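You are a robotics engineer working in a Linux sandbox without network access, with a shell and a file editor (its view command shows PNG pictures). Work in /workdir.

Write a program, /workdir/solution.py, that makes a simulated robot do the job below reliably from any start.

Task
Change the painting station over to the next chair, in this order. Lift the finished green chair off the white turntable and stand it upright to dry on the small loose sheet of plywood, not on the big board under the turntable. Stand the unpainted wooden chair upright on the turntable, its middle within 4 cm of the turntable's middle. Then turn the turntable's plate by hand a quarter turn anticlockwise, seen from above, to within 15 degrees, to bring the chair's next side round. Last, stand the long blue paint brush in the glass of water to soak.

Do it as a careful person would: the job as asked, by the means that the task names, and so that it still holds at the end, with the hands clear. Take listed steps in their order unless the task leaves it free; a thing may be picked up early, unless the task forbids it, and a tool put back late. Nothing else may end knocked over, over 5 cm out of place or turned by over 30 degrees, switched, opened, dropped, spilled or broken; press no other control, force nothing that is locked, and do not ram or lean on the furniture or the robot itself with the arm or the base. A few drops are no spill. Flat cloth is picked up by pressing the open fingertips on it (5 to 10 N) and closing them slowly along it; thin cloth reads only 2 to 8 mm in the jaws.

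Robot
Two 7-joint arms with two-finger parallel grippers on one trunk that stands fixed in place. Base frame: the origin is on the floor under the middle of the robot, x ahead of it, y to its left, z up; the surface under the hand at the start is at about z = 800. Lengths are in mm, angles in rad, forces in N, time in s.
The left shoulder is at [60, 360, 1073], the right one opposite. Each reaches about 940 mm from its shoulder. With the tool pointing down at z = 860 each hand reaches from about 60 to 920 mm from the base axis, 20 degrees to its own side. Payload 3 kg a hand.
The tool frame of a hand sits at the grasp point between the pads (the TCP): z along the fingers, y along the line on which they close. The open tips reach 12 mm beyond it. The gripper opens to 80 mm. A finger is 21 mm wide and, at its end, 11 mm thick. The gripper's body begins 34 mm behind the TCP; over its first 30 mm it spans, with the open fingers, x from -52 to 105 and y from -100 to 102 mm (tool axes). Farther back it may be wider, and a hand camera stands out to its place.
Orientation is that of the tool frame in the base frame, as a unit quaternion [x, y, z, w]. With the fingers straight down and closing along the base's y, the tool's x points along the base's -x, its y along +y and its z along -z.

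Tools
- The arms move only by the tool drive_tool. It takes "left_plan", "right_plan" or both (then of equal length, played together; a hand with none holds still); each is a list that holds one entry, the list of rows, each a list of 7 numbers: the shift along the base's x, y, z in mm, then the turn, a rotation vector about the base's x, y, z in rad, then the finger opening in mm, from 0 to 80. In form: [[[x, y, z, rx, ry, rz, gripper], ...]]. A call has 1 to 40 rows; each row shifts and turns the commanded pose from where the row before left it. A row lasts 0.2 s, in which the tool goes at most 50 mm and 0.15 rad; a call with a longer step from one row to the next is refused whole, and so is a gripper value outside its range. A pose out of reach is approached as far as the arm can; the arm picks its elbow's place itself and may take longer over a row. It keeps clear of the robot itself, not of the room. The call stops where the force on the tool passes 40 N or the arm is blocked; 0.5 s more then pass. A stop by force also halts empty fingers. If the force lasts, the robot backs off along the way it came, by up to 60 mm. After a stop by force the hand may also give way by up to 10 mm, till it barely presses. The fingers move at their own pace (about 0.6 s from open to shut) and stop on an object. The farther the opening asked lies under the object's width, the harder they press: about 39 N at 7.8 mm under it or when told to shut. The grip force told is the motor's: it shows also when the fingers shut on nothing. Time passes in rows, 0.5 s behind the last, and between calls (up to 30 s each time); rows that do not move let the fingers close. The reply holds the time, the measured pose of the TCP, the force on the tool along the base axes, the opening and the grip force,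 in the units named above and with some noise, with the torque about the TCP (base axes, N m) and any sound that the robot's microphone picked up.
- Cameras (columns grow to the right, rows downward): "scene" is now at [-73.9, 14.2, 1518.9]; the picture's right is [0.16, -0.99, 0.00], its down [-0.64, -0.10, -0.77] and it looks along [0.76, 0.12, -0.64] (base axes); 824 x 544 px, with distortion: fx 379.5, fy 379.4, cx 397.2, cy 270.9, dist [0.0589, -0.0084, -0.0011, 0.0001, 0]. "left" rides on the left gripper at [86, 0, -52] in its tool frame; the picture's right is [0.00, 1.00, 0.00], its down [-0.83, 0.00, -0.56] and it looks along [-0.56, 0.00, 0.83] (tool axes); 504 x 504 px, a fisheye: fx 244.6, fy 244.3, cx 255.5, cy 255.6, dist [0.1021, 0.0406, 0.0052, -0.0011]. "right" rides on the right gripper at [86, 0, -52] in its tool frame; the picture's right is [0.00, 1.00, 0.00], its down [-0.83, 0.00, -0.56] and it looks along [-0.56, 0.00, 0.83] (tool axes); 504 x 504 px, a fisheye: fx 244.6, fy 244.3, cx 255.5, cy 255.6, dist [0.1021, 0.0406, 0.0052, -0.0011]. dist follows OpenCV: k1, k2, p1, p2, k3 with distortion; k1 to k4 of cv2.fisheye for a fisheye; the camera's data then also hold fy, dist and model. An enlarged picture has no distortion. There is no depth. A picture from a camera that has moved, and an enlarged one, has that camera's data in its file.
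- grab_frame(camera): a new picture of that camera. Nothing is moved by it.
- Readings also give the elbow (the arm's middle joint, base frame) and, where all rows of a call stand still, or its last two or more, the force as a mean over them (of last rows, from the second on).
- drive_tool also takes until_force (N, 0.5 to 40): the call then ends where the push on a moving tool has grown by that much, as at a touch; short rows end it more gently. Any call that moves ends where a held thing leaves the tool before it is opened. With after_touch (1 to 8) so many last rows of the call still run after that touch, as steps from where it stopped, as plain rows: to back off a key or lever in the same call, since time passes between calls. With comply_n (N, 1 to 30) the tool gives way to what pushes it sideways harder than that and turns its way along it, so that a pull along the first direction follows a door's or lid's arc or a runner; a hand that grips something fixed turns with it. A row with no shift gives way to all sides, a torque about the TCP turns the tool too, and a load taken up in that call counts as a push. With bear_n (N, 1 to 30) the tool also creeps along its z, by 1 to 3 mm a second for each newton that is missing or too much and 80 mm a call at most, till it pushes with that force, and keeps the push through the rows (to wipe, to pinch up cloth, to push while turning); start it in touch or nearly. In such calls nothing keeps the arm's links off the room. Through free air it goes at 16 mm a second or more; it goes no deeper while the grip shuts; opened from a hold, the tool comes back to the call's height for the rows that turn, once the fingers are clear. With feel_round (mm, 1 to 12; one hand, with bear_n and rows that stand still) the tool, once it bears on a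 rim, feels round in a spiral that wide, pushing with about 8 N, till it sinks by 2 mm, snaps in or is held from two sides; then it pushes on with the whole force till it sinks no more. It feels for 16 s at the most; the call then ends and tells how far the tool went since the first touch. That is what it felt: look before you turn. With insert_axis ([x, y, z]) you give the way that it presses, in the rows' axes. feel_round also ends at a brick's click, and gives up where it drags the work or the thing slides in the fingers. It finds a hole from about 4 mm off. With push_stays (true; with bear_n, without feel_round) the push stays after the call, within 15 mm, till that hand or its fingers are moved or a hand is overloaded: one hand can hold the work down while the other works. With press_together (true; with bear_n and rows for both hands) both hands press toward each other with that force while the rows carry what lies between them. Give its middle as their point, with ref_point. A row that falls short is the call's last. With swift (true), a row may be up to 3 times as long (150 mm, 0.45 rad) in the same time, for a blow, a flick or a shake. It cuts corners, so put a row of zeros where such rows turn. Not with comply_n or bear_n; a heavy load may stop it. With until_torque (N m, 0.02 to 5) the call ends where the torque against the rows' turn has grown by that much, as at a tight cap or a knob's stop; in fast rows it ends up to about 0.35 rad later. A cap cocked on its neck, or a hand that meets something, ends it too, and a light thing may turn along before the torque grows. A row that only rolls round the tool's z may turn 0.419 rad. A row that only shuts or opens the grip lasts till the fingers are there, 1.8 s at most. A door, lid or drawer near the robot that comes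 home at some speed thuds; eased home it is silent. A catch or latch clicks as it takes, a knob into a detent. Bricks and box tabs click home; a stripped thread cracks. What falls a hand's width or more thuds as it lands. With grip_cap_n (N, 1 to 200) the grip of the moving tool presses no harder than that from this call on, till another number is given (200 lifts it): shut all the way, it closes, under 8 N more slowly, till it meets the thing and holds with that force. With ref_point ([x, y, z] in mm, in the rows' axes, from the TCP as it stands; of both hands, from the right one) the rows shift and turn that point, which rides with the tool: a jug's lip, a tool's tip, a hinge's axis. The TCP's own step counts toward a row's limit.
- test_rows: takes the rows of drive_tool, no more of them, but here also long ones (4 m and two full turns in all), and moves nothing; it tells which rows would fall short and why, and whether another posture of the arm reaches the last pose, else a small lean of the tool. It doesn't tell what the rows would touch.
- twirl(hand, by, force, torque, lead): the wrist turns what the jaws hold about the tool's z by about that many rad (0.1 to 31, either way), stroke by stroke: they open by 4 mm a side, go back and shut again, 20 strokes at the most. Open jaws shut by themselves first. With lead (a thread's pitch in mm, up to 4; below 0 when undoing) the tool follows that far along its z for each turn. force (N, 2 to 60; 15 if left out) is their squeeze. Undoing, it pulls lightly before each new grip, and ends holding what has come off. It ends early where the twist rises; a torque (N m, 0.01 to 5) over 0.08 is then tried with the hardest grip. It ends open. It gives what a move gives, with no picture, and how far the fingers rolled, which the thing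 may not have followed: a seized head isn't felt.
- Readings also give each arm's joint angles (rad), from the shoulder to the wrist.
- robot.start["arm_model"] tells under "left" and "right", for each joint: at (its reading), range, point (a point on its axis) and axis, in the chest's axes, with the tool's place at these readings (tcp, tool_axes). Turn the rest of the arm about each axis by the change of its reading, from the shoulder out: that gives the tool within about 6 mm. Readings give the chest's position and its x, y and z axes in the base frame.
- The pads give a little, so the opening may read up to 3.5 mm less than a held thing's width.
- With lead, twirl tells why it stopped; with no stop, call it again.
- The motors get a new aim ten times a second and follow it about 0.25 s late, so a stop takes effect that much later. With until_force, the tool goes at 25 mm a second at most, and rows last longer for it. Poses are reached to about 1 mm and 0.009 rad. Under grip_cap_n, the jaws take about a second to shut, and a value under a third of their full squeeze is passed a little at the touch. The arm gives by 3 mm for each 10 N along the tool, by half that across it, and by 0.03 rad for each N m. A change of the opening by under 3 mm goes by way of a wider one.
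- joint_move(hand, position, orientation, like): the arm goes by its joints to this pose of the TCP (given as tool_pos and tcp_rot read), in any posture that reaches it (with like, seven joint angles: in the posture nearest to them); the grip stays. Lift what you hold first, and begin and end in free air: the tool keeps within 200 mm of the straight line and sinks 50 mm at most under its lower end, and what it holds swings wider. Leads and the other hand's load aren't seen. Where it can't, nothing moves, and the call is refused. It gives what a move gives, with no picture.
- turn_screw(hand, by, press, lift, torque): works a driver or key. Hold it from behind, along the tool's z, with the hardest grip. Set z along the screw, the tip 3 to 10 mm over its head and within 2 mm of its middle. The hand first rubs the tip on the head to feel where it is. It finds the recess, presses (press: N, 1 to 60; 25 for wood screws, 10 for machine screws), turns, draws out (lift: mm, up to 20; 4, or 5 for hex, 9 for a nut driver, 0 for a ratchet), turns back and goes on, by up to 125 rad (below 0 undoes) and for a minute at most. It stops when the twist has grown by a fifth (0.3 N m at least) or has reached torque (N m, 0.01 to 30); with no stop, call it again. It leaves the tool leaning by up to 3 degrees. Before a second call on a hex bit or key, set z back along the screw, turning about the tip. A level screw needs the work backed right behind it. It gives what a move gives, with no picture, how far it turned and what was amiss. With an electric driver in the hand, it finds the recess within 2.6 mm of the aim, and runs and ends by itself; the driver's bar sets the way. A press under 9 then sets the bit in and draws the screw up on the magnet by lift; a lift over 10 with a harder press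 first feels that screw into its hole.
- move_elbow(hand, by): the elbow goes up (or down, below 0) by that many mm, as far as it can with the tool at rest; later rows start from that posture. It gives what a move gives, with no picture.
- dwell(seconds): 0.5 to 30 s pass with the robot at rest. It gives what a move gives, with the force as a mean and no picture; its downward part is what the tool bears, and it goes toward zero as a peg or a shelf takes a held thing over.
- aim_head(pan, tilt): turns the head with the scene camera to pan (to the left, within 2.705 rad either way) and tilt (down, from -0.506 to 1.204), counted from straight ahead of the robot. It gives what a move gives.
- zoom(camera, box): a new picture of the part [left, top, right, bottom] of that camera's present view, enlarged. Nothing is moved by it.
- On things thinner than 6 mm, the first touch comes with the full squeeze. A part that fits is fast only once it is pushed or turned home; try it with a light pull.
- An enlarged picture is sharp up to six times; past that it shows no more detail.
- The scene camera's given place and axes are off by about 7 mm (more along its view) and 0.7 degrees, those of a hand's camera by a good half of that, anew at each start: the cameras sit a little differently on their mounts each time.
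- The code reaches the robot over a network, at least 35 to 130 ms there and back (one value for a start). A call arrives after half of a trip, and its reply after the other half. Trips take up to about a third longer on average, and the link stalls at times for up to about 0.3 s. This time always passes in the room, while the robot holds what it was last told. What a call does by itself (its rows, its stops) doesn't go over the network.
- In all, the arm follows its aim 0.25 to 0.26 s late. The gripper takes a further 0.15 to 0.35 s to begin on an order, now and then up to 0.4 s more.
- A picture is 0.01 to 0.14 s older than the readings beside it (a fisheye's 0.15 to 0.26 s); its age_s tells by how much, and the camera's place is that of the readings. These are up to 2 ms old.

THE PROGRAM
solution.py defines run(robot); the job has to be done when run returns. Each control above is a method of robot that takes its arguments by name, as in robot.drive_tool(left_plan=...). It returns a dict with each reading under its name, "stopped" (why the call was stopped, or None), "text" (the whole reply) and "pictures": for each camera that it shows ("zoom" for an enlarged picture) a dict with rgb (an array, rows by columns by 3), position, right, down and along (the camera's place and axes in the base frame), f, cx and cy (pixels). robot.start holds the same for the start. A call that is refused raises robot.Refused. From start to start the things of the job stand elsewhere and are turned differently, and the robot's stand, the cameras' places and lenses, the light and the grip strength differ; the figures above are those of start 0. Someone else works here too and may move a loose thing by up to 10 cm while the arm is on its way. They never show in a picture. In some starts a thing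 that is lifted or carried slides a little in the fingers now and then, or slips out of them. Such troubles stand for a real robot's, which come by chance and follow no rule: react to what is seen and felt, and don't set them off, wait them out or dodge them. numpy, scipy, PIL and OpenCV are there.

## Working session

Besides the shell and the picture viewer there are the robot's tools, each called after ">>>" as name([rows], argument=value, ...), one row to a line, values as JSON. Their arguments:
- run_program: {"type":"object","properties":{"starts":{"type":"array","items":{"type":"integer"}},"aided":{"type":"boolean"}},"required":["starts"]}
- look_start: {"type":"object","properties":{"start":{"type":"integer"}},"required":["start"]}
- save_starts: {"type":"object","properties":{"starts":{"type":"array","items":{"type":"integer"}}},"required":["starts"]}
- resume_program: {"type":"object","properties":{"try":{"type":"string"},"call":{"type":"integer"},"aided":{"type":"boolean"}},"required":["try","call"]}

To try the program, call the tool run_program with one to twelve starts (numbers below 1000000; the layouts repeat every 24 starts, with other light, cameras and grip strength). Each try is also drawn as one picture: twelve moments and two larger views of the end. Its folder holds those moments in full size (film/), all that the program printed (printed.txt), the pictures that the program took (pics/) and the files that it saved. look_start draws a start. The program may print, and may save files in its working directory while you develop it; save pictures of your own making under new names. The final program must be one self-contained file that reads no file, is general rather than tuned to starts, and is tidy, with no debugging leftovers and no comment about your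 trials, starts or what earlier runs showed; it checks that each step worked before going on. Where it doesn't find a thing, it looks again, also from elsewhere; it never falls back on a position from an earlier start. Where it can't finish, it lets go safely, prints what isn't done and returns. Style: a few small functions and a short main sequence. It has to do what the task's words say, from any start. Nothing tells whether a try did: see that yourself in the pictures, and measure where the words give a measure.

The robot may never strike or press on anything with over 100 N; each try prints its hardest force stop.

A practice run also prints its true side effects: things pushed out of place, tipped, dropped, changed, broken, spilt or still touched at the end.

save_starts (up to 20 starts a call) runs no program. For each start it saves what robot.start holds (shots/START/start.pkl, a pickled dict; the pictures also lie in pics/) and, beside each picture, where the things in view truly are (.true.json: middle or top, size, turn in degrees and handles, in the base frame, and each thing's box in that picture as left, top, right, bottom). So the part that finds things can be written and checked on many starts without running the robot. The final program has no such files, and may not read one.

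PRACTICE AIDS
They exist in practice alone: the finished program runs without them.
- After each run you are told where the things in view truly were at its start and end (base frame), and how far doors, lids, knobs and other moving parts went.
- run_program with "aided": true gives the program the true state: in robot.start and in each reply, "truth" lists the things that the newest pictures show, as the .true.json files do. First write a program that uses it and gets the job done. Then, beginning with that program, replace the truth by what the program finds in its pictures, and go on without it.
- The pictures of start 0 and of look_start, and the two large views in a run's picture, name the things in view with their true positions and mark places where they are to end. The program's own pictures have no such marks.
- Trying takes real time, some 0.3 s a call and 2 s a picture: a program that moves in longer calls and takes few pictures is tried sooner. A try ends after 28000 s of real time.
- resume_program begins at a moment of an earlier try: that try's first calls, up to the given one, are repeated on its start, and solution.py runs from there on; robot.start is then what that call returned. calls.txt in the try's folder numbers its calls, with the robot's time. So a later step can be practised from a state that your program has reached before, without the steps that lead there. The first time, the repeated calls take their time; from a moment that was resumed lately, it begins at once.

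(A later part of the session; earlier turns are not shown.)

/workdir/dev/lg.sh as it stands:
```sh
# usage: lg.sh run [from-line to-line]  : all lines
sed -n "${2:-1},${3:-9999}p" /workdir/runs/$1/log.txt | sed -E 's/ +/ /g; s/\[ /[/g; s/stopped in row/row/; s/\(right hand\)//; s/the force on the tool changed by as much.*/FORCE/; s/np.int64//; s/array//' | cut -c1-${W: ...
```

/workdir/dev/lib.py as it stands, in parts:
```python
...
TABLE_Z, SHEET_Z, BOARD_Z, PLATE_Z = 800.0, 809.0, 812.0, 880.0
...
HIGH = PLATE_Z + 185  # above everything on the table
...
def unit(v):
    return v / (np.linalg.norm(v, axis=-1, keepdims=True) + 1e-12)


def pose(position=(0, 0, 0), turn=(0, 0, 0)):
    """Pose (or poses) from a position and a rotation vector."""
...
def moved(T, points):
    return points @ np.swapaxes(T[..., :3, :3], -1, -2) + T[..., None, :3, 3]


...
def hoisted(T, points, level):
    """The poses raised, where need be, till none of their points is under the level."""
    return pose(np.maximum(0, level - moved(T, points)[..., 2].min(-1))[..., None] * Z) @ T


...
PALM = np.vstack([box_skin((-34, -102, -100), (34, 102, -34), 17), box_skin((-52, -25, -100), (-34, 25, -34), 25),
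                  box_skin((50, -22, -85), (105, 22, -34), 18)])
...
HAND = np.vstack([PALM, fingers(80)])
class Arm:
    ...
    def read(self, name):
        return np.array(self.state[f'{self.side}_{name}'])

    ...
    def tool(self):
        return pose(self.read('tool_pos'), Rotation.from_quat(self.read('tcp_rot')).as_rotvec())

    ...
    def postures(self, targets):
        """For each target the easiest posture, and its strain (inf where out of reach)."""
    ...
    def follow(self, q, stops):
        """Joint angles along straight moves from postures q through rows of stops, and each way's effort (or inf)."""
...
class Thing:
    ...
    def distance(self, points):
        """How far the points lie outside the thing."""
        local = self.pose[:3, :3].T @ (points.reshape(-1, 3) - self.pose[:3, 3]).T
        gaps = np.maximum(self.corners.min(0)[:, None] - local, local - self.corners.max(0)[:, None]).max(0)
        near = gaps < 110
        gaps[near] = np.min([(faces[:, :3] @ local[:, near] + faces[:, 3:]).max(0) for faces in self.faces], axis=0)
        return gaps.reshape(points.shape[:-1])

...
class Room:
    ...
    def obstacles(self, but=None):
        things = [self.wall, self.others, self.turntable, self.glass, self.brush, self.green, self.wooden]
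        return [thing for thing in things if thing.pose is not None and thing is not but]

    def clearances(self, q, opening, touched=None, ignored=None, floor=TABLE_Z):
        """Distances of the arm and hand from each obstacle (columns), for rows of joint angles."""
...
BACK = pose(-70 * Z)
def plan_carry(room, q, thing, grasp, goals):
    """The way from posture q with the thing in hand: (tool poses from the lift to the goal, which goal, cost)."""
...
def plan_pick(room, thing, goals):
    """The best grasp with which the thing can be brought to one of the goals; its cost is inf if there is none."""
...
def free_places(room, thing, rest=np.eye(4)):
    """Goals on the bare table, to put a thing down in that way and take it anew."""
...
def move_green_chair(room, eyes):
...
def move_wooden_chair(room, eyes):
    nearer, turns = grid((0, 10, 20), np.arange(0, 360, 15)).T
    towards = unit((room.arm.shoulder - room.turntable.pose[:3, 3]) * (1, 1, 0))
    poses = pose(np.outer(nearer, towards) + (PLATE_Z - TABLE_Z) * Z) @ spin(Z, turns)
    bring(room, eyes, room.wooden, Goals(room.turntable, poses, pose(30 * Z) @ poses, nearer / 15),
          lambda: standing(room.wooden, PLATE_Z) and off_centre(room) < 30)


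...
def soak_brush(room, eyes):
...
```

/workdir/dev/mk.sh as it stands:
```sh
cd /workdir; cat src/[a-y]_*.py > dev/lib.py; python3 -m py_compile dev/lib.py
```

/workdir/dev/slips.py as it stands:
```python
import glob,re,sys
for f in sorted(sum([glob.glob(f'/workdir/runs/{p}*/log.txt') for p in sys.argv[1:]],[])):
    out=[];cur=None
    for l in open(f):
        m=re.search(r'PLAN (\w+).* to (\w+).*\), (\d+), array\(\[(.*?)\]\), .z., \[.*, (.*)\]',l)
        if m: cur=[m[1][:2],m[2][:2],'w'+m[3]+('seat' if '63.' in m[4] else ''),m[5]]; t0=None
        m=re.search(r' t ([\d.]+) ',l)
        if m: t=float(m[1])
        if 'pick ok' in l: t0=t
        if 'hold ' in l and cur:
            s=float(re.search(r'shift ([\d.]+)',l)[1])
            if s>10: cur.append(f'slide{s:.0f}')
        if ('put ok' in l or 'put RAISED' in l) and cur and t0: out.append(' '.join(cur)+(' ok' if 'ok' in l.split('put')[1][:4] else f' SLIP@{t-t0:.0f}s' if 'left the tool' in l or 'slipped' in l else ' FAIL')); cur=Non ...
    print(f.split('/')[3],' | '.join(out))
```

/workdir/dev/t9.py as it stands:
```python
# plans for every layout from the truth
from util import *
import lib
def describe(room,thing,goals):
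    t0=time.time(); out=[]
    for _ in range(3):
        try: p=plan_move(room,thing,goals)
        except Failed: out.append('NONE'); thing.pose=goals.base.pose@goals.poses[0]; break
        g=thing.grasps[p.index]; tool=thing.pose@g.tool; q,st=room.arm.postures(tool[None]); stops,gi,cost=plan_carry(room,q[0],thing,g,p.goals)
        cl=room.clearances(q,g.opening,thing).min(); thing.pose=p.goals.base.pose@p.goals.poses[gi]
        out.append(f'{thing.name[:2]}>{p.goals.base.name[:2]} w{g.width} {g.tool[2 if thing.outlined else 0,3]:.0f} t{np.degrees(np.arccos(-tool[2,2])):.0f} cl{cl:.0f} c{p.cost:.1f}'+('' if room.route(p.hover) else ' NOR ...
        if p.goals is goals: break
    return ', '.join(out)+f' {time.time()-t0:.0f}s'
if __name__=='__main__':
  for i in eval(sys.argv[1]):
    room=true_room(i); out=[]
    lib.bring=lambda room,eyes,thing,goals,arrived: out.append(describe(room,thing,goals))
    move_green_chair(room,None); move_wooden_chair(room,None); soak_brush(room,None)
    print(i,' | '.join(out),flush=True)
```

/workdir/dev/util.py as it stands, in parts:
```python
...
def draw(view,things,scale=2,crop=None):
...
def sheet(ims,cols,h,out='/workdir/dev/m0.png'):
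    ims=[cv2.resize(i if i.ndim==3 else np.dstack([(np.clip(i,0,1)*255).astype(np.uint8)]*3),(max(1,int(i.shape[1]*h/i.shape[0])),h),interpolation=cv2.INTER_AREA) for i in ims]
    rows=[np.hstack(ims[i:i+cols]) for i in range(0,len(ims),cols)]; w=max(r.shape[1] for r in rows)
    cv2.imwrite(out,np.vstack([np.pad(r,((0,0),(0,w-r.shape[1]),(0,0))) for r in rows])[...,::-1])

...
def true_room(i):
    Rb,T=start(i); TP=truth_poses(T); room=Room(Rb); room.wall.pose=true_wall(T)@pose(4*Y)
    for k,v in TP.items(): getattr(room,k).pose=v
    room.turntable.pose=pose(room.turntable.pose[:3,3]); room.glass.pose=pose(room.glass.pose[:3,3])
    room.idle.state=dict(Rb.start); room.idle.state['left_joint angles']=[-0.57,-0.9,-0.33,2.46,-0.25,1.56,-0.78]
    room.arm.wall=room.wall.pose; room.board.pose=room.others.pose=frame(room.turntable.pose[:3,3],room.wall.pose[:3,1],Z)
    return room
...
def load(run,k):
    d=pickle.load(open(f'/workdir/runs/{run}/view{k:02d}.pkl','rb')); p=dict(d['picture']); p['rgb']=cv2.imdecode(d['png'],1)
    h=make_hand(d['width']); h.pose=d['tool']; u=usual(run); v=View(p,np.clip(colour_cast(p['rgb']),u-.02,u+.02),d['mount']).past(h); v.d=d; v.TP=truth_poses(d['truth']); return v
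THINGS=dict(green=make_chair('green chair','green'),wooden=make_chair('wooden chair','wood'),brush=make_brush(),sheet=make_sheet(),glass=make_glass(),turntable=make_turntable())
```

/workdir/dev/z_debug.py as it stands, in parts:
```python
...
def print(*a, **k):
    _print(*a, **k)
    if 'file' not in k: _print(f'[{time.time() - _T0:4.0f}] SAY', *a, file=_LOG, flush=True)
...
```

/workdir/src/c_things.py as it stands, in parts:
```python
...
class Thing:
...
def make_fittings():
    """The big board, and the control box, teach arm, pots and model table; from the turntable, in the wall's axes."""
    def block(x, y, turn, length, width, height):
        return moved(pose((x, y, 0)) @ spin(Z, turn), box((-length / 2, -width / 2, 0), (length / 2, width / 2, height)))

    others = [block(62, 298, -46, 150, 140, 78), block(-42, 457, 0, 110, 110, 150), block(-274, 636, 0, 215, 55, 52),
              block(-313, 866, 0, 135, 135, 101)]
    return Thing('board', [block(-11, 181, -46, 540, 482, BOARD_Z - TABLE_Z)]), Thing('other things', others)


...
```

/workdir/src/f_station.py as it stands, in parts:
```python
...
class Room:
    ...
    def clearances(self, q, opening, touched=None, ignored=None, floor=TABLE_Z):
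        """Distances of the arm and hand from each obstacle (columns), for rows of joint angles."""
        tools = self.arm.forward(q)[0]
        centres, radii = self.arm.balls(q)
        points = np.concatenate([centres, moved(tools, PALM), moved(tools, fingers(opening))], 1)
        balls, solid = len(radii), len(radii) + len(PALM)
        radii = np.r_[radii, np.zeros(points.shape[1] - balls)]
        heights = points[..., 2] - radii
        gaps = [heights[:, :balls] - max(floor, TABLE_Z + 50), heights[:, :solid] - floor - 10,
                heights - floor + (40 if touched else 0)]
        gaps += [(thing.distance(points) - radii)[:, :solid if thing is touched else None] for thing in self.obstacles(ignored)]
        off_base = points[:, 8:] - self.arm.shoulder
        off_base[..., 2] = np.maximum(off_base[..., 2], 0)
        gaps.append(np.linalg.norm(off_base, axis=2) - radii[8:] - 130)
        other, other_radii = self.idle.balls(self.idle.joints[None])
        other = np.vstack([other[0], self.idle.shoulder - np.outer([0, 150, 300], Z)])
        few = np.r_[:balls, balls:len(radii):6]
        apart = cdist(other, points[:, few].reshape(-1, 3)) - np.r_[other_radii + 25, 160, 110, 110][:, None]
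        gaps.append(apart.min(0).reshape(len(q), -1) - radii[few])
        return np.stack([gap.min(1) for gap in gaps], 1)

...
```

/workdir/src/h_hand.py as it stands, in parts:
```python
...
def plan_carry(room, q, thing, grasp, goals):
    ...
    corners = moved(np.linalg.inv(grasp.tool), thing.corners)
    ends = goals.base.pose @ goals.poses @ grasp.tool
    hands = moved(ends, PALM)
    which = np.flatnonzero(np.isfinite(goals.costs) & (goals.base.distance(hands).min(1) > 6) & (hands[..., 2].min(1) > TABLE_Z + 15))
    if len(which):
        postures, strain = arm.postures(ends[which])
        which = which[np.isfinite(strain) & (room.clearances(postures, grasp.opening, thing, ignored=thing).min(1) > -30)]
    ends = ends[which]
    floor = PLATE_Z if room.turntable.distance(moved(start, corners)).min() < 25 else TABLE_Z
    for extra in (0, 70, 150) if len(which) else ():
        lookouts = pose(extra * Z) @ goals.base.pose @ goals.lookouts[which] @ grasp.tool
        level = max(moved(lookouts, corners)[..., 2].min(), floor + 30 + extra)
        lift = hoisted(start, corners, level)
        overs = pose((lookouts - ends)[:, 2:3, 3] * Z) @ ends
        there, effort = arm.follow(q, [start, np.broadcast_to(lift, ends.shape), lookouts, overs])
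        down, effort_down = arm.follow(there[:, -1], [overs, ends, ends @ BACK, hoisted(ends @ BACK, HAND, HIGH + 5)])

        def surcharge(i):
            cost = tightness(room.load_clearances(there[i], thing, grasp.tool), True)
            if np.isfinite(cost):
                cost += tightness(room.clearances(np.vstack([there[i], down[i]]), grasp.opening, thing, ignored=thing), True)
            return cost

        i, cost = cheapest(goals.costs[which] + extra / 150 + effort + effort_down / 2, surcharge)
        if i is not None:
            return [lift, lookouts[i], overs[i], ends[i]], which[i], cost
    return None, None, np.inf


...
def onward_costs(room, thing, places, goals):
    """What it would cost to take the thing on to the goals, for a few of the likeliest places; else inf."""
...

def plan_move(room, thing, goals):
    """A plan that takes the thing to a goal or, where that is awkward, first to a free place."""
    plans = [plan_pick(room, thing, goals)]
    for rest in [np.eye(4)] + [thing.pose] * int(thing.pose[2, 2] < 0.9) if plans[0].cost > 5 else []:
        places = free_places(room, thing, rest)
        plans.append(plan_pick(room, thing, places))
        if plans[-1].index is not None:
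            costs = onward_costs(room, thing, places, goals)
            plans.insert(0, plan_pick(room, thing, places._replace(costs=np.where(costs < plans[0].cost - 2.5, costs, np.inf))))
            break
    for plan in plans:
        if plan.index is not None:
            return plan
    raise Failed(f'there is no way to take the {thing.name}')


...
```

```bash
cd /workdir/dev; cat > t32.py <<'E'
from t9 import *
from collections import Counter
for f in sorted(glob.glob('/tmp/none_*.pkl')):
    i,n,at,g,w=pickle.load(open(f,'rb')); room=true_room(i); room.green.pose=g; room.wooden.pose=w; th=(room.green,room.wooden,room.brush)[n]; th.pose=at; arm=room.arm
    tools=th.pose@np.array([g.tool for g in th.grasps]); which=np.flatnonzero(moved(tools,PALM)[...,2].min(1)>TABLE_Z+15); tools=tools[which]
    q,costs=arm.postures(tools); tracks,effort=arm.follow(q,[tools,tools@BACK,hoisted(tools@BACK,HAND,HIGH+5)])
    names=['ballfloor','palmfloor','floor']+[o.name[:5] for o in room.obstacles()]+['base','idle']; C=Counter(); best=[]
    for k in range(len(which)):
        if not np.isfinite(costs[k]+effort[k]): C['reach']+=1; continue
        gr=th.grasps[which[k]]; c=room.clearances(tracks[k],gr.opening,th).min(0); best.append((round(c.min()),names[c.argmin()],gr.width,int(gr.tool[2,3])))
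        if c.min()<6: C[names[c.argmin()]]+=1; continue
        C['carry ok' if plan_carry(room,q[k],th,gr,free_places(room,th,th.pose))[0] else 'carry']+=1
    print(f[10:],i,th.name[:2],moved(at,th.corners).mean(0).round(),dict(C),sorted(best)[-3:])
E
OMP_NUM_THREADS=1 timeout 570 python3 t32.py
```

```text
1_11.pkl 1 wo [ 653. -427.  837.] {'reach': 6, 'wall': 18} [(-8, 'wall', 67, 100), (-6, 'wall', 67, 63), (-6, 'wall', 67, 63)]
1_2.pkl 6 gr [ 831. -158.  852.] {'reach': 24, 'turnt': 5, 'woode': 2, 'carry': 2, 'green': 8} [(0, 'green', 67, 63), (7, 'green', 67, 63), (7, 'green', 67, 63)]
1_21.pkl 16 gr [ 680. -190.  849.] {'reach': 10, 'carry': 3, 'green': 14, 'carry ok': 1} [(8, 'green', 67, 100), (10, 'green', 67, 63), (12, 'green', 67, 128)]
1_22.pkl 0 wo [ 778. -427.  840.] {'reach': 12, 'turnt': 3, 'wall': 19, 'woode': 2} [(-1, 'wall', 67, 126), (-1, 'wall', 67, 126), (1, 'wall', 67, 127)]
1_8.pkl 7 wo [ 696. -277.  852.] {'carry': 12, 'reach': 5, 'woode': 20, 'glass': 1, 'wall': 1, 'ballfloor': 1, 'turnt': 1} [(17, 'woode', 67, 63), (20, 'woode', 67, 63), (20, 'woode', 67, 63)]
2_12.pkl 3 wo [ 772. -368.  840.] {'wall': 9, 'woode': 8, 'reach': 5, 'carry': 5, 'ballfloor': 1, 'turnt': 8} [(7, 'turnt', 67, 63), (7, 'woode', 67, 63), (8, 'woode', 9, 65)]
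2_17.pkl 19 wo [ 775. -409.  837.] {'turnt': 19, 'woode': 4, 'wall': 1} [(1, 'turnt', 67, 100), (2, 'turnt', 67, 127), (2, 'woode', 67, 63)]
2_18.pkl 10 wo [ 324. -959.  840.] {'reach': 14, 'woode': 7, 'carry': 4, 'turnt': 4, 'glass': 1, 'wall': 6} [(14, 'wall', 67, 63), (16, 'woode', 67, 63), (17, 'woode', 67, 63)]
2_2.pkl 7 br [ 398. -172.  804.] {'glass': 26, 'carry': 28, 'wall': 2} [(24, 'palmfloor', 6, 11), (24, 'palmfloor', 6, 11), (24, 'palmfloor', 6, 11)]
2_22.pkl 21 br [ 475. -305.  804.] {'carry': 3, 'glass': 36, 'reach': 17} [(8, 'glass', 6, 11), (15, 'glass', 6, 9), (28, 'glass', 6, 9)]
2_30.pkl 14 wo [ 707. -237.  849.] {'reach': 12, 'turnt': 12, 'woode': 4} [(0, 'woode', 67, 63), (1, 'turnt', 67, 63), (2, 'woode', 67, 63)]
2_31.pkl 5 wo [ 716. -416.  840.] {'wall': 9, 'woode': 10, 'reach': 5, 'carry': 7, 'glass': 1, 'turnt': 4} [(10, 'turnt', 67, 63), (11, 'turnt', 67, 63), (11, 'turnt', 67, 63)]
2_4.pkl 16 wo [ 727. -431.  840.] {'reach': 10, 'wall': 7, 'turnt': 8, 'carry': 4, 'woode': 7} [(7, 'woode', 67, 63), (19, 'turnt', 67, 63), (19, 'turnt', 67, 63)]
2_5.pkl 6 wo [ 725. -419.  837.] {'reach': 3, 'wall': 16, 'turnt': 3, 'woode': 2} [(0, 'woode', 67, 63), (0, 'woode', 67, 63), (2, 'wall', 67, 63)]
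2_9.pkl 14 wo [ 692. -406.  837.] {'reach': 6, 'wall': 10, 'turnt': 5, 'woode': 3} [(0, 'turnt', 67, 63), (0, 'woode', 67, 63), (0, 'woode', 67, 63)]
```

```bash
cd /workdir/dev; cat > t33.py <<'E'
from t9 import *
from collections import Counter
old=lib.tightness
for f in ['/tmp/none_%s.pkl'%s for s in ('1_2','1_8','2_12','2_18','2_2','2_22','2_31','2_4')]:
    i,n,at,g,w=pickle.load(open(f,'rb')); room=true_room(i); room.green.pose=g; room.wooden.pose=w; th=(room.green,room.wooden,room.brush)[n]; th.pose=at; arm=room.arm
    C=Counter(); ob=[o.name[:5] for o in room.obstacles(th)]
    def t(gaps,from_here=False):
        r=old(gaps,from_here)
        if from_here and not np.isfinite(r):
            names=['table']+ob if gaps.shape[1]==len(ob)+1 else ['ballfloor','palmfloor','floor']+['h'+o for o in ob]+['base','idle']
            bad=gaps<np.minimum(6,gaps[0]-1); k=bad.any(1).argmax(); j=bad[k].argmax(); C[names[j],int(k),round(gaps[0,j]),round(gaps[:,j].min()/3)*3]+=1
        return r
    lib.tightness=t; p=plan_pick(room,th,free_places(room,th,th.pose)); print(f[10:],p.cost,C.most_common(4))
E
OMP_NUM_THREADS=1 timeout 570 python3 t33.py
```

```text
1_2.pkl inf [(('turnt', 1, 19, -15), 18), (('turnt', 1, 19, -12), 18), (('turnt', 1, 19, -6), 18)]
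1_8.pkl inf [(('turnt', 1, 8, 3), 300)]
2_12.pkl inf [(('turnt', 1, 6, 3), 301)]
2_18.pkl inf [(('turnt', 2, 35, -12), 60), (('turnt', 2, 35, -9), 24)]
2_2.pkl inf [(('glass', 2, 8, 3), 997), (('glass', 2, 8, 6), 115), (('glass', 2, 8, -39), 94), (('glass', 2, 8, 0), 40)]
2_22.pkl inf [(('glass', 1, -2, -6), 233), (('glass', 1, -2, -39), 11), (('glass', 1, -2, -27), 3), (('glass', 1, -2, -15), 2)]
2_31.pkl inf [(('turnt', 1, 6, 0), 138)]
2_4.pkl inf [(('turnt', 2, 26, 3), 53), (('turnt', 2, 26, -6), 2), (('turnt', 2, 26, 0), 2)]
```

```bash
cd /workdir; cat > dev/ed.py <<'E'
def sub(p,a,b):
    p='/workdir/'+p; s=open(p).read(); assert s.count(a)==1,(p,a,s.count(a)); open(p,'w').write(s.replace(a,b))
def between(p,a,b,new):
    p='/workdir/'+p; s=open(p).read(); i=s.index(a); j=s.index(b,i) if b else len(s); open(p,'w').write(s[:i]+new+s[j:])
E
cd dev; python3 - <<'E'
from ed import *
between('src/h_hand.py','def plan_move','    for plan in plans:','''def plan_move(room, thing, goals):
    """A plan that takes the thing to a goal or, where that is awkward, first to a free place."""
    plans = [plan_pick(room, thing, goals)]
    for rest in [np.eye(4), *thing.rests[:4 * int(thing.pose[2, 2] < 0.9)]] if plans[0].cost > 5 else []:
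        places = free_places(room, thing, rest)
        plans.append(plan_pick(room, thing, places))
        if plans[-1].index is not None:
            costs = onward_costs(room, thing, places, goals)
            plan = plan_pick(room, thing, places._replace(costs=np.where(costs < plans[0].cost - 2.5, costs, np.inf)))
            if plan.index is not None:
                return plan
''')
between('src/h_hand.py','    floor = PLATE_Z if','        overs =','''    load = moved(start, corners)
    floor = PLATE_Z if room.turntable.distance(load).min() < 25 else TABLE_Z
    neighbour = min(room.turntable, room.glass, key=lambda other: other.distance(load).min())
    away = unit((load.mean(0) - neighbour.pose[:3, 3]) * (1, 1, 0))
    for extra, aside in ((0, 0), (70, 0), (0, 80), (70, 140), (150, 0)) if len(which) else ():
        lookouts = pose(extra * Z) @ goals.base.pose @ goals.lookouts[which] @ grasp.tool
        level = max(moved(lookouts, corners)[..., 2].min(), floor + 30 + extra)
        lift = pose(aside * away) @ hoisted(start, corners, level)
''')
sub('src/h_hand.py',"extra / 150 + effort","(extra + aside) / 150 + effort")
E
sh mk.sh 2>&1; cat > t34.py <<'E'
from t9 import *
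for f in sorted(glob.glob('/tmp/none_*.pkl'))[int(sys.argv[1])::2]:
    i,n,at,g,w=pickle.load(open(f,'rb')); room=true_room(i); G=[]
    lib.bring=lambda room,eyes,thing,goals,arrived: G.append(goals)
    move_green_chair(room,None); move_wooden_chair(room,None); soak_brush(room,None)
    room.green.pose=g; room.wooden.pose=w; th=(room.green,room.wooden,room.brush)[n]; th.pose=at
    print(f[10:],describe(room,th,G[n]),flush=True)
E
export OMP_NUM_THREADS=1; (timeout 575 python3 t34.py 0 > /tmp/a.txt 2>&1 &) ; timeout 575 python3 t34.py 1 > /tmp/b.txt 2>&1; sleep 30; cat /tmp/a.txt /tmp/b.txt
```

```text
1_11.pkl NONE 2s
1_21.pkl gr>bo w67 63 t24 cl8 c3.6, gr>bo w67 100 t30 cl17 c3.2, gr>bo w67 100 t30 cl17 c3.3 46s
1_8.pkl wo>tu w67 63 t51 cl15 c3.8 7s
2_17.pkl NONE 1s
2_2.pkl br>bo w6 5 t0 cl37 c3.7, br>gl w6 -37 t0 cl37 c1.3 23s
2_30.pkl NONE 2s
2_4.pkl wo>tu w67 63 t6 cl19 c3.7 2s
2_9.pkl NONE 2s
1_2.pkl gr>bo w67 63 t9 cl7 c4.8, gr>pl w67 63 t66 cl20 c2.4 58s
1_22.pkl NONE 2s
2_12.pkl wo>tu w67 63 t6 cl7 c4.7 2s
2_18.pkl wo>bo w9 65 t60 cl8 c6.2, wo>tu w8 127 t0 cl28 c1.3 30s
2_22.pkl br>gl w6 -37 t0 cl16 c3.7 7s
2_31.pkl wo>tu w67 63 t6 cl11 c4.2 3s
2_5.pkl NONE 2s
```

```bash
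cd /workdir/dev; python3 - <<'E'
from ed import *
sub('src/f_station.py',"max(floor, TABLE_Z + 50)","max(floor, TABLE_Z + 25)")
sub('src/c_things.py',"block(-313, 866, 0, 135, 135, 101)]","block(-313, 866, 0, 135, 135, 101), block(-150, 900, 0, 500, 400, 45)]")
E
sh mk.sh; mkdir -p /tmp/keep; mv /tmp/none_* /tmp/keep; cp /tmp/keep/none_1_21.pkl /tmp/; OMP_NUM_THREADS=1 timeout 300 python3 t34.py 0; cd ..; sh dev/dbg.sh
```

```text
1_21.pkl gr>bo w67 63 t24 cl8 c3.6, gr>bo w67 100 t30 cl17 c3.2, gr>bo w67 100 t30 cl17 c3.3 49s
```

>>> run_program(starts=[30,29,42,24,51,70], aided=true)

```text
start 30: the program ran to its end; ended at 829 s after 256 calls; force stops 0; side effects: none; picture: runs/011_start30/film.png
truly, at the start (base frame, mm): finished model chair middle [999.0, -313.0, 965.0], turned -126.0 degrees; plywood sheet middle [325.0, 188.0, 804.0], turned -80.0 degrees; small wooden chair middle [673.0, -392.0, 885.0], turned -16.0 degrees; turntable top [923.0, -341.0, 880.0], turned 180.0 degrees; turntable plate middle [923.0, -341.0, 872.0], turned to 0.0 degrees (shut 0.0, open 90.0); blue art brush middle [313.0, -172.0, 805.0], turned -149.0 degrees; rinsing glass middle [463.0, -321.0, 846.0], turned -118.0 degrees; teach arm upper link middle [863.0, 108.0, 927.0], turned to -0.0 degrees (shut 0.0, open 60.0); teach arm fore link middle [854.0, 82.0, 890.0], turned to 0.0 degrees (shut 0.0, open 100.0); lid of the green paint middle [570.0, 295.0, 845.0], turned 180.0 degrees; lid of the blue paint middle [650.0, 295.0, 845.0], turned 180.0 degrees; teach arm hand middle [849.0, 98.0, 838.0], turned to 0.0 degrees (shut 0.0, open 110.0); teach arm swivel middle [887.0, 132.0, 884.0], turned to -0.0 degrees (shut 0.0, open -45.0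); pot of green paint middle [570.0, 295.0, 823.0], turned 180.0 degrees; pot of blue paint middle [650.0, 295.0, 823.0], turned 180.0 degrees; lid of the red paint middle [730.0, 295.0, 845.0], turned 180.0 degrees
truly, at the end (base frame, mm): finished model chair middle [320.0, 184.0, 894.0], turned -36.0 degrees; plywood sheet middle [325.0, 188.0, 804.0], turned -80.0 degrees; small wooden chair middle [927.0, -344.0, 965.0], turned 26.0 degrees; turntable top [923.0, -341.0, 880.0], turned -93.0 degrees; turntable plate middle [923.0, -341.0, 872.0], turned to 86.9 degrees (shut 0.0, open 90.0); blue art brush middle [426.0, -320.0, 901.0], turned 4.0 degrees; rinsing glass middle [463.0, -321.0, 846.0], turned -118.0 degrees
truly, parts that move: turntable plate turns from 0 (shut) to 90 (open) degrees: 0 at the start, -0.1 to 86.9 on the way, 86.9 at the end; teach arm upper link turns from 0 (shut) to 60 (open) degrees: -0 at the start, -0 to -0 on the way, -0 at the end; teach arm fore link turns from 0 (shut) to 100 (open) degrees: 0 at the start, 0 to 0 on the way, 0 at the end; teach arm hand turns from 0 (shut) to 110 (open) degrees: 0 at the start, 0 to 0 on the way, 0 at the end; teach arm swivel turns from 0 (shut) to -45 (open) degrees: -0 at the start, -0 to -0 on the way, -0 at the end; turntable knob turns from -135 (shut) to 135 (open) degrees: -0 at the start, -0 to -0 on the way, -0 at the end; yellow play button slides from 0 (shut) to 1 (open) mm: -0 at the start, -0 to -0 on the way, -0 at the end
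Trying again: the hand was stopped: stopped in row 27 (right hand): the held thing left the tool; the commanded pose is now the measured one
Done: stand the green chair on the plywood sheet
Trying again: the hand was stopped: stopped in row 8 (right hand): the held thing left the tool; the commanded pose is now the measured one
Trying again: the wooden chair is not where it was
Trying again: the hand was stopped: stopped in row 20 (right hand): the held thing left the tool; the commanded pose is now the measured one
Done: stand the wooden chair on the turntable
Done: turn the plate a quarter turn
Done: stand the brush in the glass

start 29: the program ran to its end; ended at 342 s after 137 calls; force stops 0; side effects: none; picture: runs/011_start29/film.png
truly, at the start (base frame, mm): finished model chair middle [993.0, -361.0, 965.0], turned -79.0 degrees; plywood sheet middle [475.0, 21.0, 804.0], turned -23.0 degrees; small wooden chair middle [611.0, -523.0, 885.0], turned 145.0 degrees; turntable top [923.0, -391.0, 880.0], turned 180.0 degrees; turntable plate middle [923.0, -391.0, 872.0], turned to 0.0 degrees (shut 0.0, open 90.0); blue art brush middle [416.0, -476.0, 805.0], turned 127.0 degrees; rinsing glass middle [502.0, -245.0, 846.0], turned -108.0 degrees; teach arm upper link middle [863.0, 58.0, 927.0], turned to -0.0 degrees (shut 0.0, open 60.0); lid of the green paint middle [570.0, 245.0, 845.0], turned 180.0 degrees; teach arm fore link middle [854.0, 32.0, 890.0], turned to 0.0 degrees (shut 0.0, open 100.0)
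truly, at the end (base frame, mm): finished model chair middle [472.0, 25.0, 894.0], turned -128.0 degrees; plywood sheet middle [475.0, 21.0, 804.0], turned -23.0 degrees; small wooden chair middle [925.0, -388.0, 965.0], turned -60.0 degrees; turntable top [923.0, -391.0, 880.0], turned -90.0 degrees; turntable plate middle [923.0, -391.0, 872.0], turned to 89.8 degrees (shut 0.0, open 90.0); blue art brush middle [485.0, -278.0, 902.0], turned 59.0 degrees; rinsing glass middle [502.0, -245.0, 846.0], turned -108.0 degrees; teach arm upper link middle [863.0, 58.0, 927.0], turned to -0.0 degrees (shut 0.0, open 60.0); teach arm fore link middle [854.0, 32.0, 890.0], turned to 0.0 degrees (shut 0.0, open 100.0); teach arm hand middle [849.0, 48.0, 838.0], turned to 0.0 degrees (shut 0.0, open 110.0); teach arm swivel middle [887.0, 82.0, 884.0], turned to -0.0 degrees (shut 0.0, open -45.0); lid of the green paint middle [570.0, 245.0, 845.0], turned 180.0 degrees; lid of the blue paint middle [650.0, 245.0, 845.0], turned 180.0 degrees; green signal wire middle [923.0, 47.0, 863.0]
truly, parts that move: turntable plate turns from 0 (shut) to 90 (open) degrees: 0 at the start, 0 to 89.8 on the way, 89.8 at the end; teach arm upper link turns from 0 (shut) to 60 (open) degrees: -0 at the start, -0 to -0 on the way, -0 at the end; teach arm fore link turns from 0 (shut) to 100 (open) degrees: 0 at the start, 0 to 0 on the way, 0 at the end; teach arm hand turns from 0 (shut) to 110 (open) degrees: 0 at the start, 0 to 0 on the way, 0 at the end; teach arm swivel turns from 0 (shut) to -45 (open) degrees: -0 at the start, -0 to -0 on the way, -0 at the end; turntable knob turns from -135 (shut) to 135 (open) degrees: -0 at the start, -0 to -0 on the way, -0 at the end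; yellow play button slides from 0 (shut) to 1 (open) mm: -0 at the start, -0 to -0 on the way, -0 at the end; power switch turns from 0 (shut) to 28 (open) degrees: 0 at the start, 0 to 0 on the way, 0 at the end
Done: stand the green chair on the plywood sheet
Done: stand the wooden chair on the turntable
Done: turn the plate a quarter turn
Done: stand the brush in the glass

start 42: the program ran to its end; ended at 489 s after 194 calls; force stops 0; side effects: none; picture: runs/011_start42/film.png
truly, at the start (base frame, mm): finished model chair middle [958.0, -354.0, 965.0], turned -39.0 degrees; plywood sheet middle [299.0, 202.0, 804.0], turned 23.0 degrees; small wooden chair middle [698.0, -445.0, 885.0], turned -45.0 degrees; turntable top [874.0, -341.0, 880.0], turned 180.0 degrees; turntable plate middle [874.0, -341.0, 872.0], turned to -0.0 degrees (shut 0.0, open 90.0); blue art brush middle [351.0, -333.0, 805.0], turned 20.0 degrees; rinsing glass middle [459.0, -66.0, 846.0], turned -70.0 degrees; teach arm upper link middle [813.0, 108.0, 927.0], turned to -0.0 degrees (shut 0.0, open 60.0); teach arm fore link middle [804.0, 83.0, 890.0], turned to 0.0 degrees (shut 0.0, open 100.0); teach arm swivel middle [837.0, 133.0, 884.0], turned to -0.0 degrees (shut 0.0, open -45.0); teach arm hand middle [799.0, 99.0, 838.0], turned to 0.0 degrees (shut 0.0, open 110.0); lid of the blue paint middle [600.0, 295.0, 845.0], turned 180.0 degrees; lid of the green paint middle [520.0, 295.0, 845.0], turned 180.0 degrees; lid of the red paint middle [680.0, 295.0, 845.0], turned 180.0 degrees; yellow signal wire middle [869.0, 92.0, 868.0]; grey signal wire middle [872.0, 87.0, 863.0]
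truly, at the end (base frame, mm): finished model chair middle [302.0, 195.0, 894.0], turned 39.0 degrees; plywood sheet middle [299.0, 202.0, 804.0], turned 23.0 degrees; small wooden chair middle [876.0, -337.0, 965.0], turned 42.0 degrees; turntable top [874.0, -341.0, 880.0], turned -90.0 degrees; turntable plate middle [874.0, -341.0, 872.0], turned to 90.2 degrees (shut 0.0, open 90.0); blue art brush middle [487.0, -90.0, 901.0], turned 137.0 degrees; rinsing glass middle [459.0, -66.0, 846.0], turned -70.0 degrees; lid of the green paint middle [520.0, 295.0, 845.0], turned 180.0 degrees; pot of green paint middle [520.0, 295.0, 823.0], turned 180.0 degrees; lid of the blue paint middle [600.0, 295.0, 845.0], turned 180.0 degrees; pot of blue paint middle [600.0, 295.0, 823.0], turned 180.0 degrees; lid of the red paint middle [680.0, 295.0, 845.0], turned 180.0 degrees; pot of red paint middle [680.0, 295.0, 823.0], turned 180.0 degrees; teach arm upper link middle [813.0, 108.0, 927.0], turned to -0.0 degrees (shut 0.0, open 60.0)
truly, parts that move: turntable plate turns from 0 (shut) to 90 (open) degrees: -0 at the start, -0 to 90.2 on the way, 90.2 at the end; teach arm upper link turns from 0 (shut) to 60 (open) degrees: -0 at the start, -0 to -0 on the way, -0 at the end; teach arm fore link turns from 0 (shut) to 100 (open) degrees: 0 at the start, 0 to 0 on the way, 0 at the end; teach arm swivel turns from 0 (shut) to -45 (open) degrees: -0 at the start, -0 to -0 on the way, -0 at the end; teach arm hand turns from 0 (shut) to 110 (open) degrees: 0 at the start, 0 to 0 on the way, 0 at the end; turntable knob turns from -135 (shut) to 135 (open) degrees: -0 at the start, -0 to -0 on the way, -0 at the end; yellow play button slides from 0 (shut) to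 1 (open) mm: -0 at the start, -0 to -0 on the way, -0 at the end
Done: stand the green chair on the plywood sheet
Done: stand the wooden chair on the turntable
Done: turn the plate a quarter turn
Trying again: the hand was stopped: stopped in row 3 (right hand): the held thing left the tool; the commanded pose is now the measured one
Trying again: the hand was stopped: stopped in row 23 (right hand): the held thing left the tool; the commanded pose is now the measured one
Done: stand the brush in the glass

start 24: the program ran to its end; ended at 292 s after 108 calls; force stops 0; side effects: none; picture: runs/011_start24/film.png
truly, at the start (base frame, mm): finished model chair middle [951.0, -306.0, 965.0], turned 132.0 degrees; plywood sheet middle [440.0, 307.0, 804.0], turned -136.0 degrees; small wooden chair middle [696.0, -368.0, 885.0], turned 50.0 degrees; turntable top [974.0, -341.0, 880.0], turned -180.0 degrees; turntable plate middle [974.0, -341.0, 872.0], turned to 0.0 degrees (shut 0.0, open 90.0); blue art brush middle [390.0, -77.0, 805.0], turned 100.0 degrees; rinsing glass middle [544.0, -203.0, 846.0], turned -10.0 degrees; lid of the green paint middle [620.0, 295.0, 845.0], turned 180.0 degrees; lid of the blue paint middle [700.0, 295.0, 845.0], turned 180.0 degrees; teach arm upper link middle [913.0, 108.0, 927.0], turned to -0.0 degrees (shut 0.0, open 60.0); pot of green paint middle [620.0, 295.0, 823.0], turned 180.0 degrees
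truly, at the end (base frame, mm): finished model chair middle [438.0, 317.0, 894.0], turned -150.0 degrees; plywood sheet middle [440.0, 307.0, 804.0], turned -136.0 degrees; small wooden chair middle [979.0, -357.0, 965.0], turned 153.0 degrees; turntable top [974.0, -341.0, 880.0], turned -88.0 degrees; turntable plate middle [974.0, -341.0, 872.0], turned to 92.0 degrees (shut 0.0, open 90.0); blue art brush middle [539.0, -240.0, 902.0], turned 81.0 degrees; rinsing glass middle [544.0, -203.0, 846.0], turned -10.0 degrees; lid of the green paint middle [620.0, 295.0, 845.0], turned 180.0 degrees; teach arm upper link middle [913.0, 108.0, 927.0], turned to -0.0 degrees (shut 0.0, open 60.0); teach arm fore link middle [904.0, 83.0, 890.0], turned to 0.0 degrees (shut 0.0, open 100.0)
truly, parts that move: turntable plate turns from 0 (shut) to 90 (open) degrees: 0 at the start, -0.1 to 92 on the way, 92 at the end; teach arm upper link turns from 0 (shut) to 60 (open) degrees: -0 at the start, -0 to -0 on the way, -0 at the end; teach arm fore link turns from 0 (shut) to 100 (open) degrees: 0 at the start, 0 to 0 on the way, 0 at the end; teach arm hand turns from 0 (shut) to 110 (open) degrees: 0 at the start, 0 to 0 on the way, 0 at the end; teach arm swivel turns from 0 (shut) to -45 (open) degrees: -0 at the start, -0 to -0 on the way, -0 at the end; turntable knob turns from -135 (shut) to 135 (open) degrees: -0 at the start, -0 to -0 on the way, -0 at the end; yellow play button slides from 0 (shut) to 1 (open) mm: -0 at the start, -0 to -0 on the way, -0 at the end
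Done: stand the green chair on the plywood sheet
Done: stand the wooden chair on the turntable
Done: turn the plate a quarter turn
Done: stand the brush in the glass

start 51: the program ran to its end; ended at 358 s after 137 calls; force stops 0; side effects: none; picture: runs/011_start51/film.png
truly, at the start (base frame, mm): finished model chair middle [944.0, -265.0, 965.0], turned -18.0 degrees; plywood sheet middle [434.0, 94.0, 804.0], turned -22.0 degrees; small wooden chair middle [625.0, -431.0, 885.0], turned -112.0 degrees; turntable top [974.0, -341.0, 880.0], turned -180.0 degrees; turntable plate middle [974.0, -341.0, 872.0], turned to 0.0 degrees (shut 0.0, open 90.0); blue art brush middle [340.0, -281.0, 805.0], turned -55.0 degrees; rinsing glass middle [422.0, -104.0, 846.0], turned -120.0 degrees
truly, at the end (base frame, mm): finished model chair middle [429.0, 88.0, 894.0], turned -37.0 degrees; plywood sheet middle [434.0, 94.0, 804.0], turned -22.0 degrees; small wooden chair middle [977.0, -339.0, 965.0], turned 34.0 degrees; turntable plate middle [974.0, -341.0, 872.0], turned to 92.0 degrees (shut 0.0, open 90.0); blue art brush middle [395.0, -78.0, 901.0], turned -43.0 degrees; rinsing glass middle [422.0, -104.0, 846.0], turned -120.0 degrees
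truly, parts that move: turntable plate turns from 0 (shut) to 90 (open) degrees: 0 at the start, -0.1 to 92 on the way, 92 at the end; teach arm fore link turns from 0 (shut) to 100 (open) degrees: 0 at the start, 0 to 0 on the way, 0 at the end; teach arm upper link turns from 0 (shut) to 60 (open) degrees: -0 at the start, -0 to -0 on the way, -0 at the end; turntable knob turns from -135 (shut) to 135 (open) degrees: -0 at the start, -0 to -0 on the way, -0 at the end; yellow play button slides from 0 (shut) to 1 (open) mm: -0 at the start, -0 to -0 on the way, -0 at the end; teach arm hand turns from 0 (shut) to 110 (open) degrees: 0 at the start, 0 to 0 on the way, 0 at the end; teach arm swivel turns from 0 (shut) to -45 (open) degrees: -0 at the start, -0 to -0 on the way, -0 at the end
Done: stand the green chair on the plywood sheet
Done: stand the wooden chair on the turntable
Done: turn the plate a quarter turn
Trying again: there is no way to set the brush down
Done: stand the brush in the glass

start 70: the program ran to its end; ended at 487 s after 98 calls; force stops 0; side effects: chair tipped; picture: runs/011_start70/film.png
truly, at the start (base frame, mm): finished model chair middle [931.0, -263.0, 965.0], turned -16.0 degrees; plywood sheet middle [438.0, 131.0, 804.0], turned 167.0 degrees; small wooden chair middle [679.0, -350.0, 885.0], turned -141.0 degrees; turntable top [923.0, -341.0, 880.0], turned 180.0 degrees; turntable plate middle [923.0, -341.0, 872.0], turned to 0.0 degrees (shut 0.0, open 90.0); blue art brush middle [323.0, -196.0, 805.0], turned -56.0 degrees; rinsing glass middle [505.0, -266.0, 846.0], turned -100.0 degrees; lid of the green paint middle [570.0, 295.0, 845.0], turned 180.0 degrees; pot of green paint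 middle [570.0, 295.0, 823.0], turned 180.0 degrees; lid of the blue paint middle [650.0, 295.0, 845.0], turned 180.0 degrees
truly, at the end (base frame, mm): finished model chair middle [440.0, 125.0, 894.0], turned 32.0 degrees; plywood sheet middle [438.0, 131.0, 804.0], turned 167.0 degrees; small wooden chair middle [615.0, -265.0, 837.0], turned -142.0 degrees; turntable top [923.0, -341.0, 880.0], turned 180.0 degrees; turntable plate middle [923.0, -341.0, 872.0], turned to -0.0 degrees (shut 0.0, open 90.0); blue art brush middle [323.0, -196.0, 805.0], turned -56.0 degrees; rinsing glass middle [505.0, -266.0, 846.0], turned -100.0 degrees; teach arm fore link middle [854.0, 82.0, 890.0], turned to 0.0 degrees (shut 0.0, open 100.0); teach arm upper link middle [863.0, 108.0, 927.0], turned to -0.0 degrees (shut 0.0, open 60.0)
truly, parts that move: turntable plate turns from 0 (shut) to 90 (open) degrees: 0 at the start, 0 to 0 on the way, -0 at the end; teach arm upper link turns from 0 (shut) to 60 (open) degrees: -0 at the start, -0 to -0 on the way, -0 at the end; teach arm fore link turns from 0 (shut) to 100 (open) degrees: 0 at the start, 0 to 0 on the way, 0 at the end; teach arm hand turns from 0 (shut) to 110 (open) degrees: 0 at the start, 0 to 0 on the way, 0 at the end; teach arm swivel turns from 0 (shut) to -45 (open) degrees: -0 at the start, -0 to -0 on the way, -0 at the end; turntable knob turns from -135 (shut) to 135 (open) degrees: -0 at the start, -0 to -0 on the way, -0 at the end; yellow play button slides from 0 (shut) to 1 (open) mm: -0 at the start, -0 to -0 on the way, -0 at the end; power switch turns from 0 (shut) to 28 (open) degrees: 0 at the start, 0 to 0 on the way, 0 at the end
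Done: stand the green chair on the plywood sheet
Trying again: the hand was stopped: stopped in row 1 (right hand): the held thing left the tool; the commanded pose is now the measured one
Trying again: there is no way to take the wooden chair
Trying again: there is no way to take the wooden chair
Trying again: there is no way to take the wooden chair
Trying again: there is no way to take the wooden chair
Trying again: there is no way to take the wooden chair
Trying again: there is no way to take the wooden chair
Trying again: there is no way to take the wooden chair
Trying again: there is no way to take the wooden chair
Trying again: there is no way to take the wooden chair
Gave up: the wooden chair could not be put in its place. Not done: stand the wooden chair on the turntable; turn the plate a quarter turn; stand the brush in the glass
```

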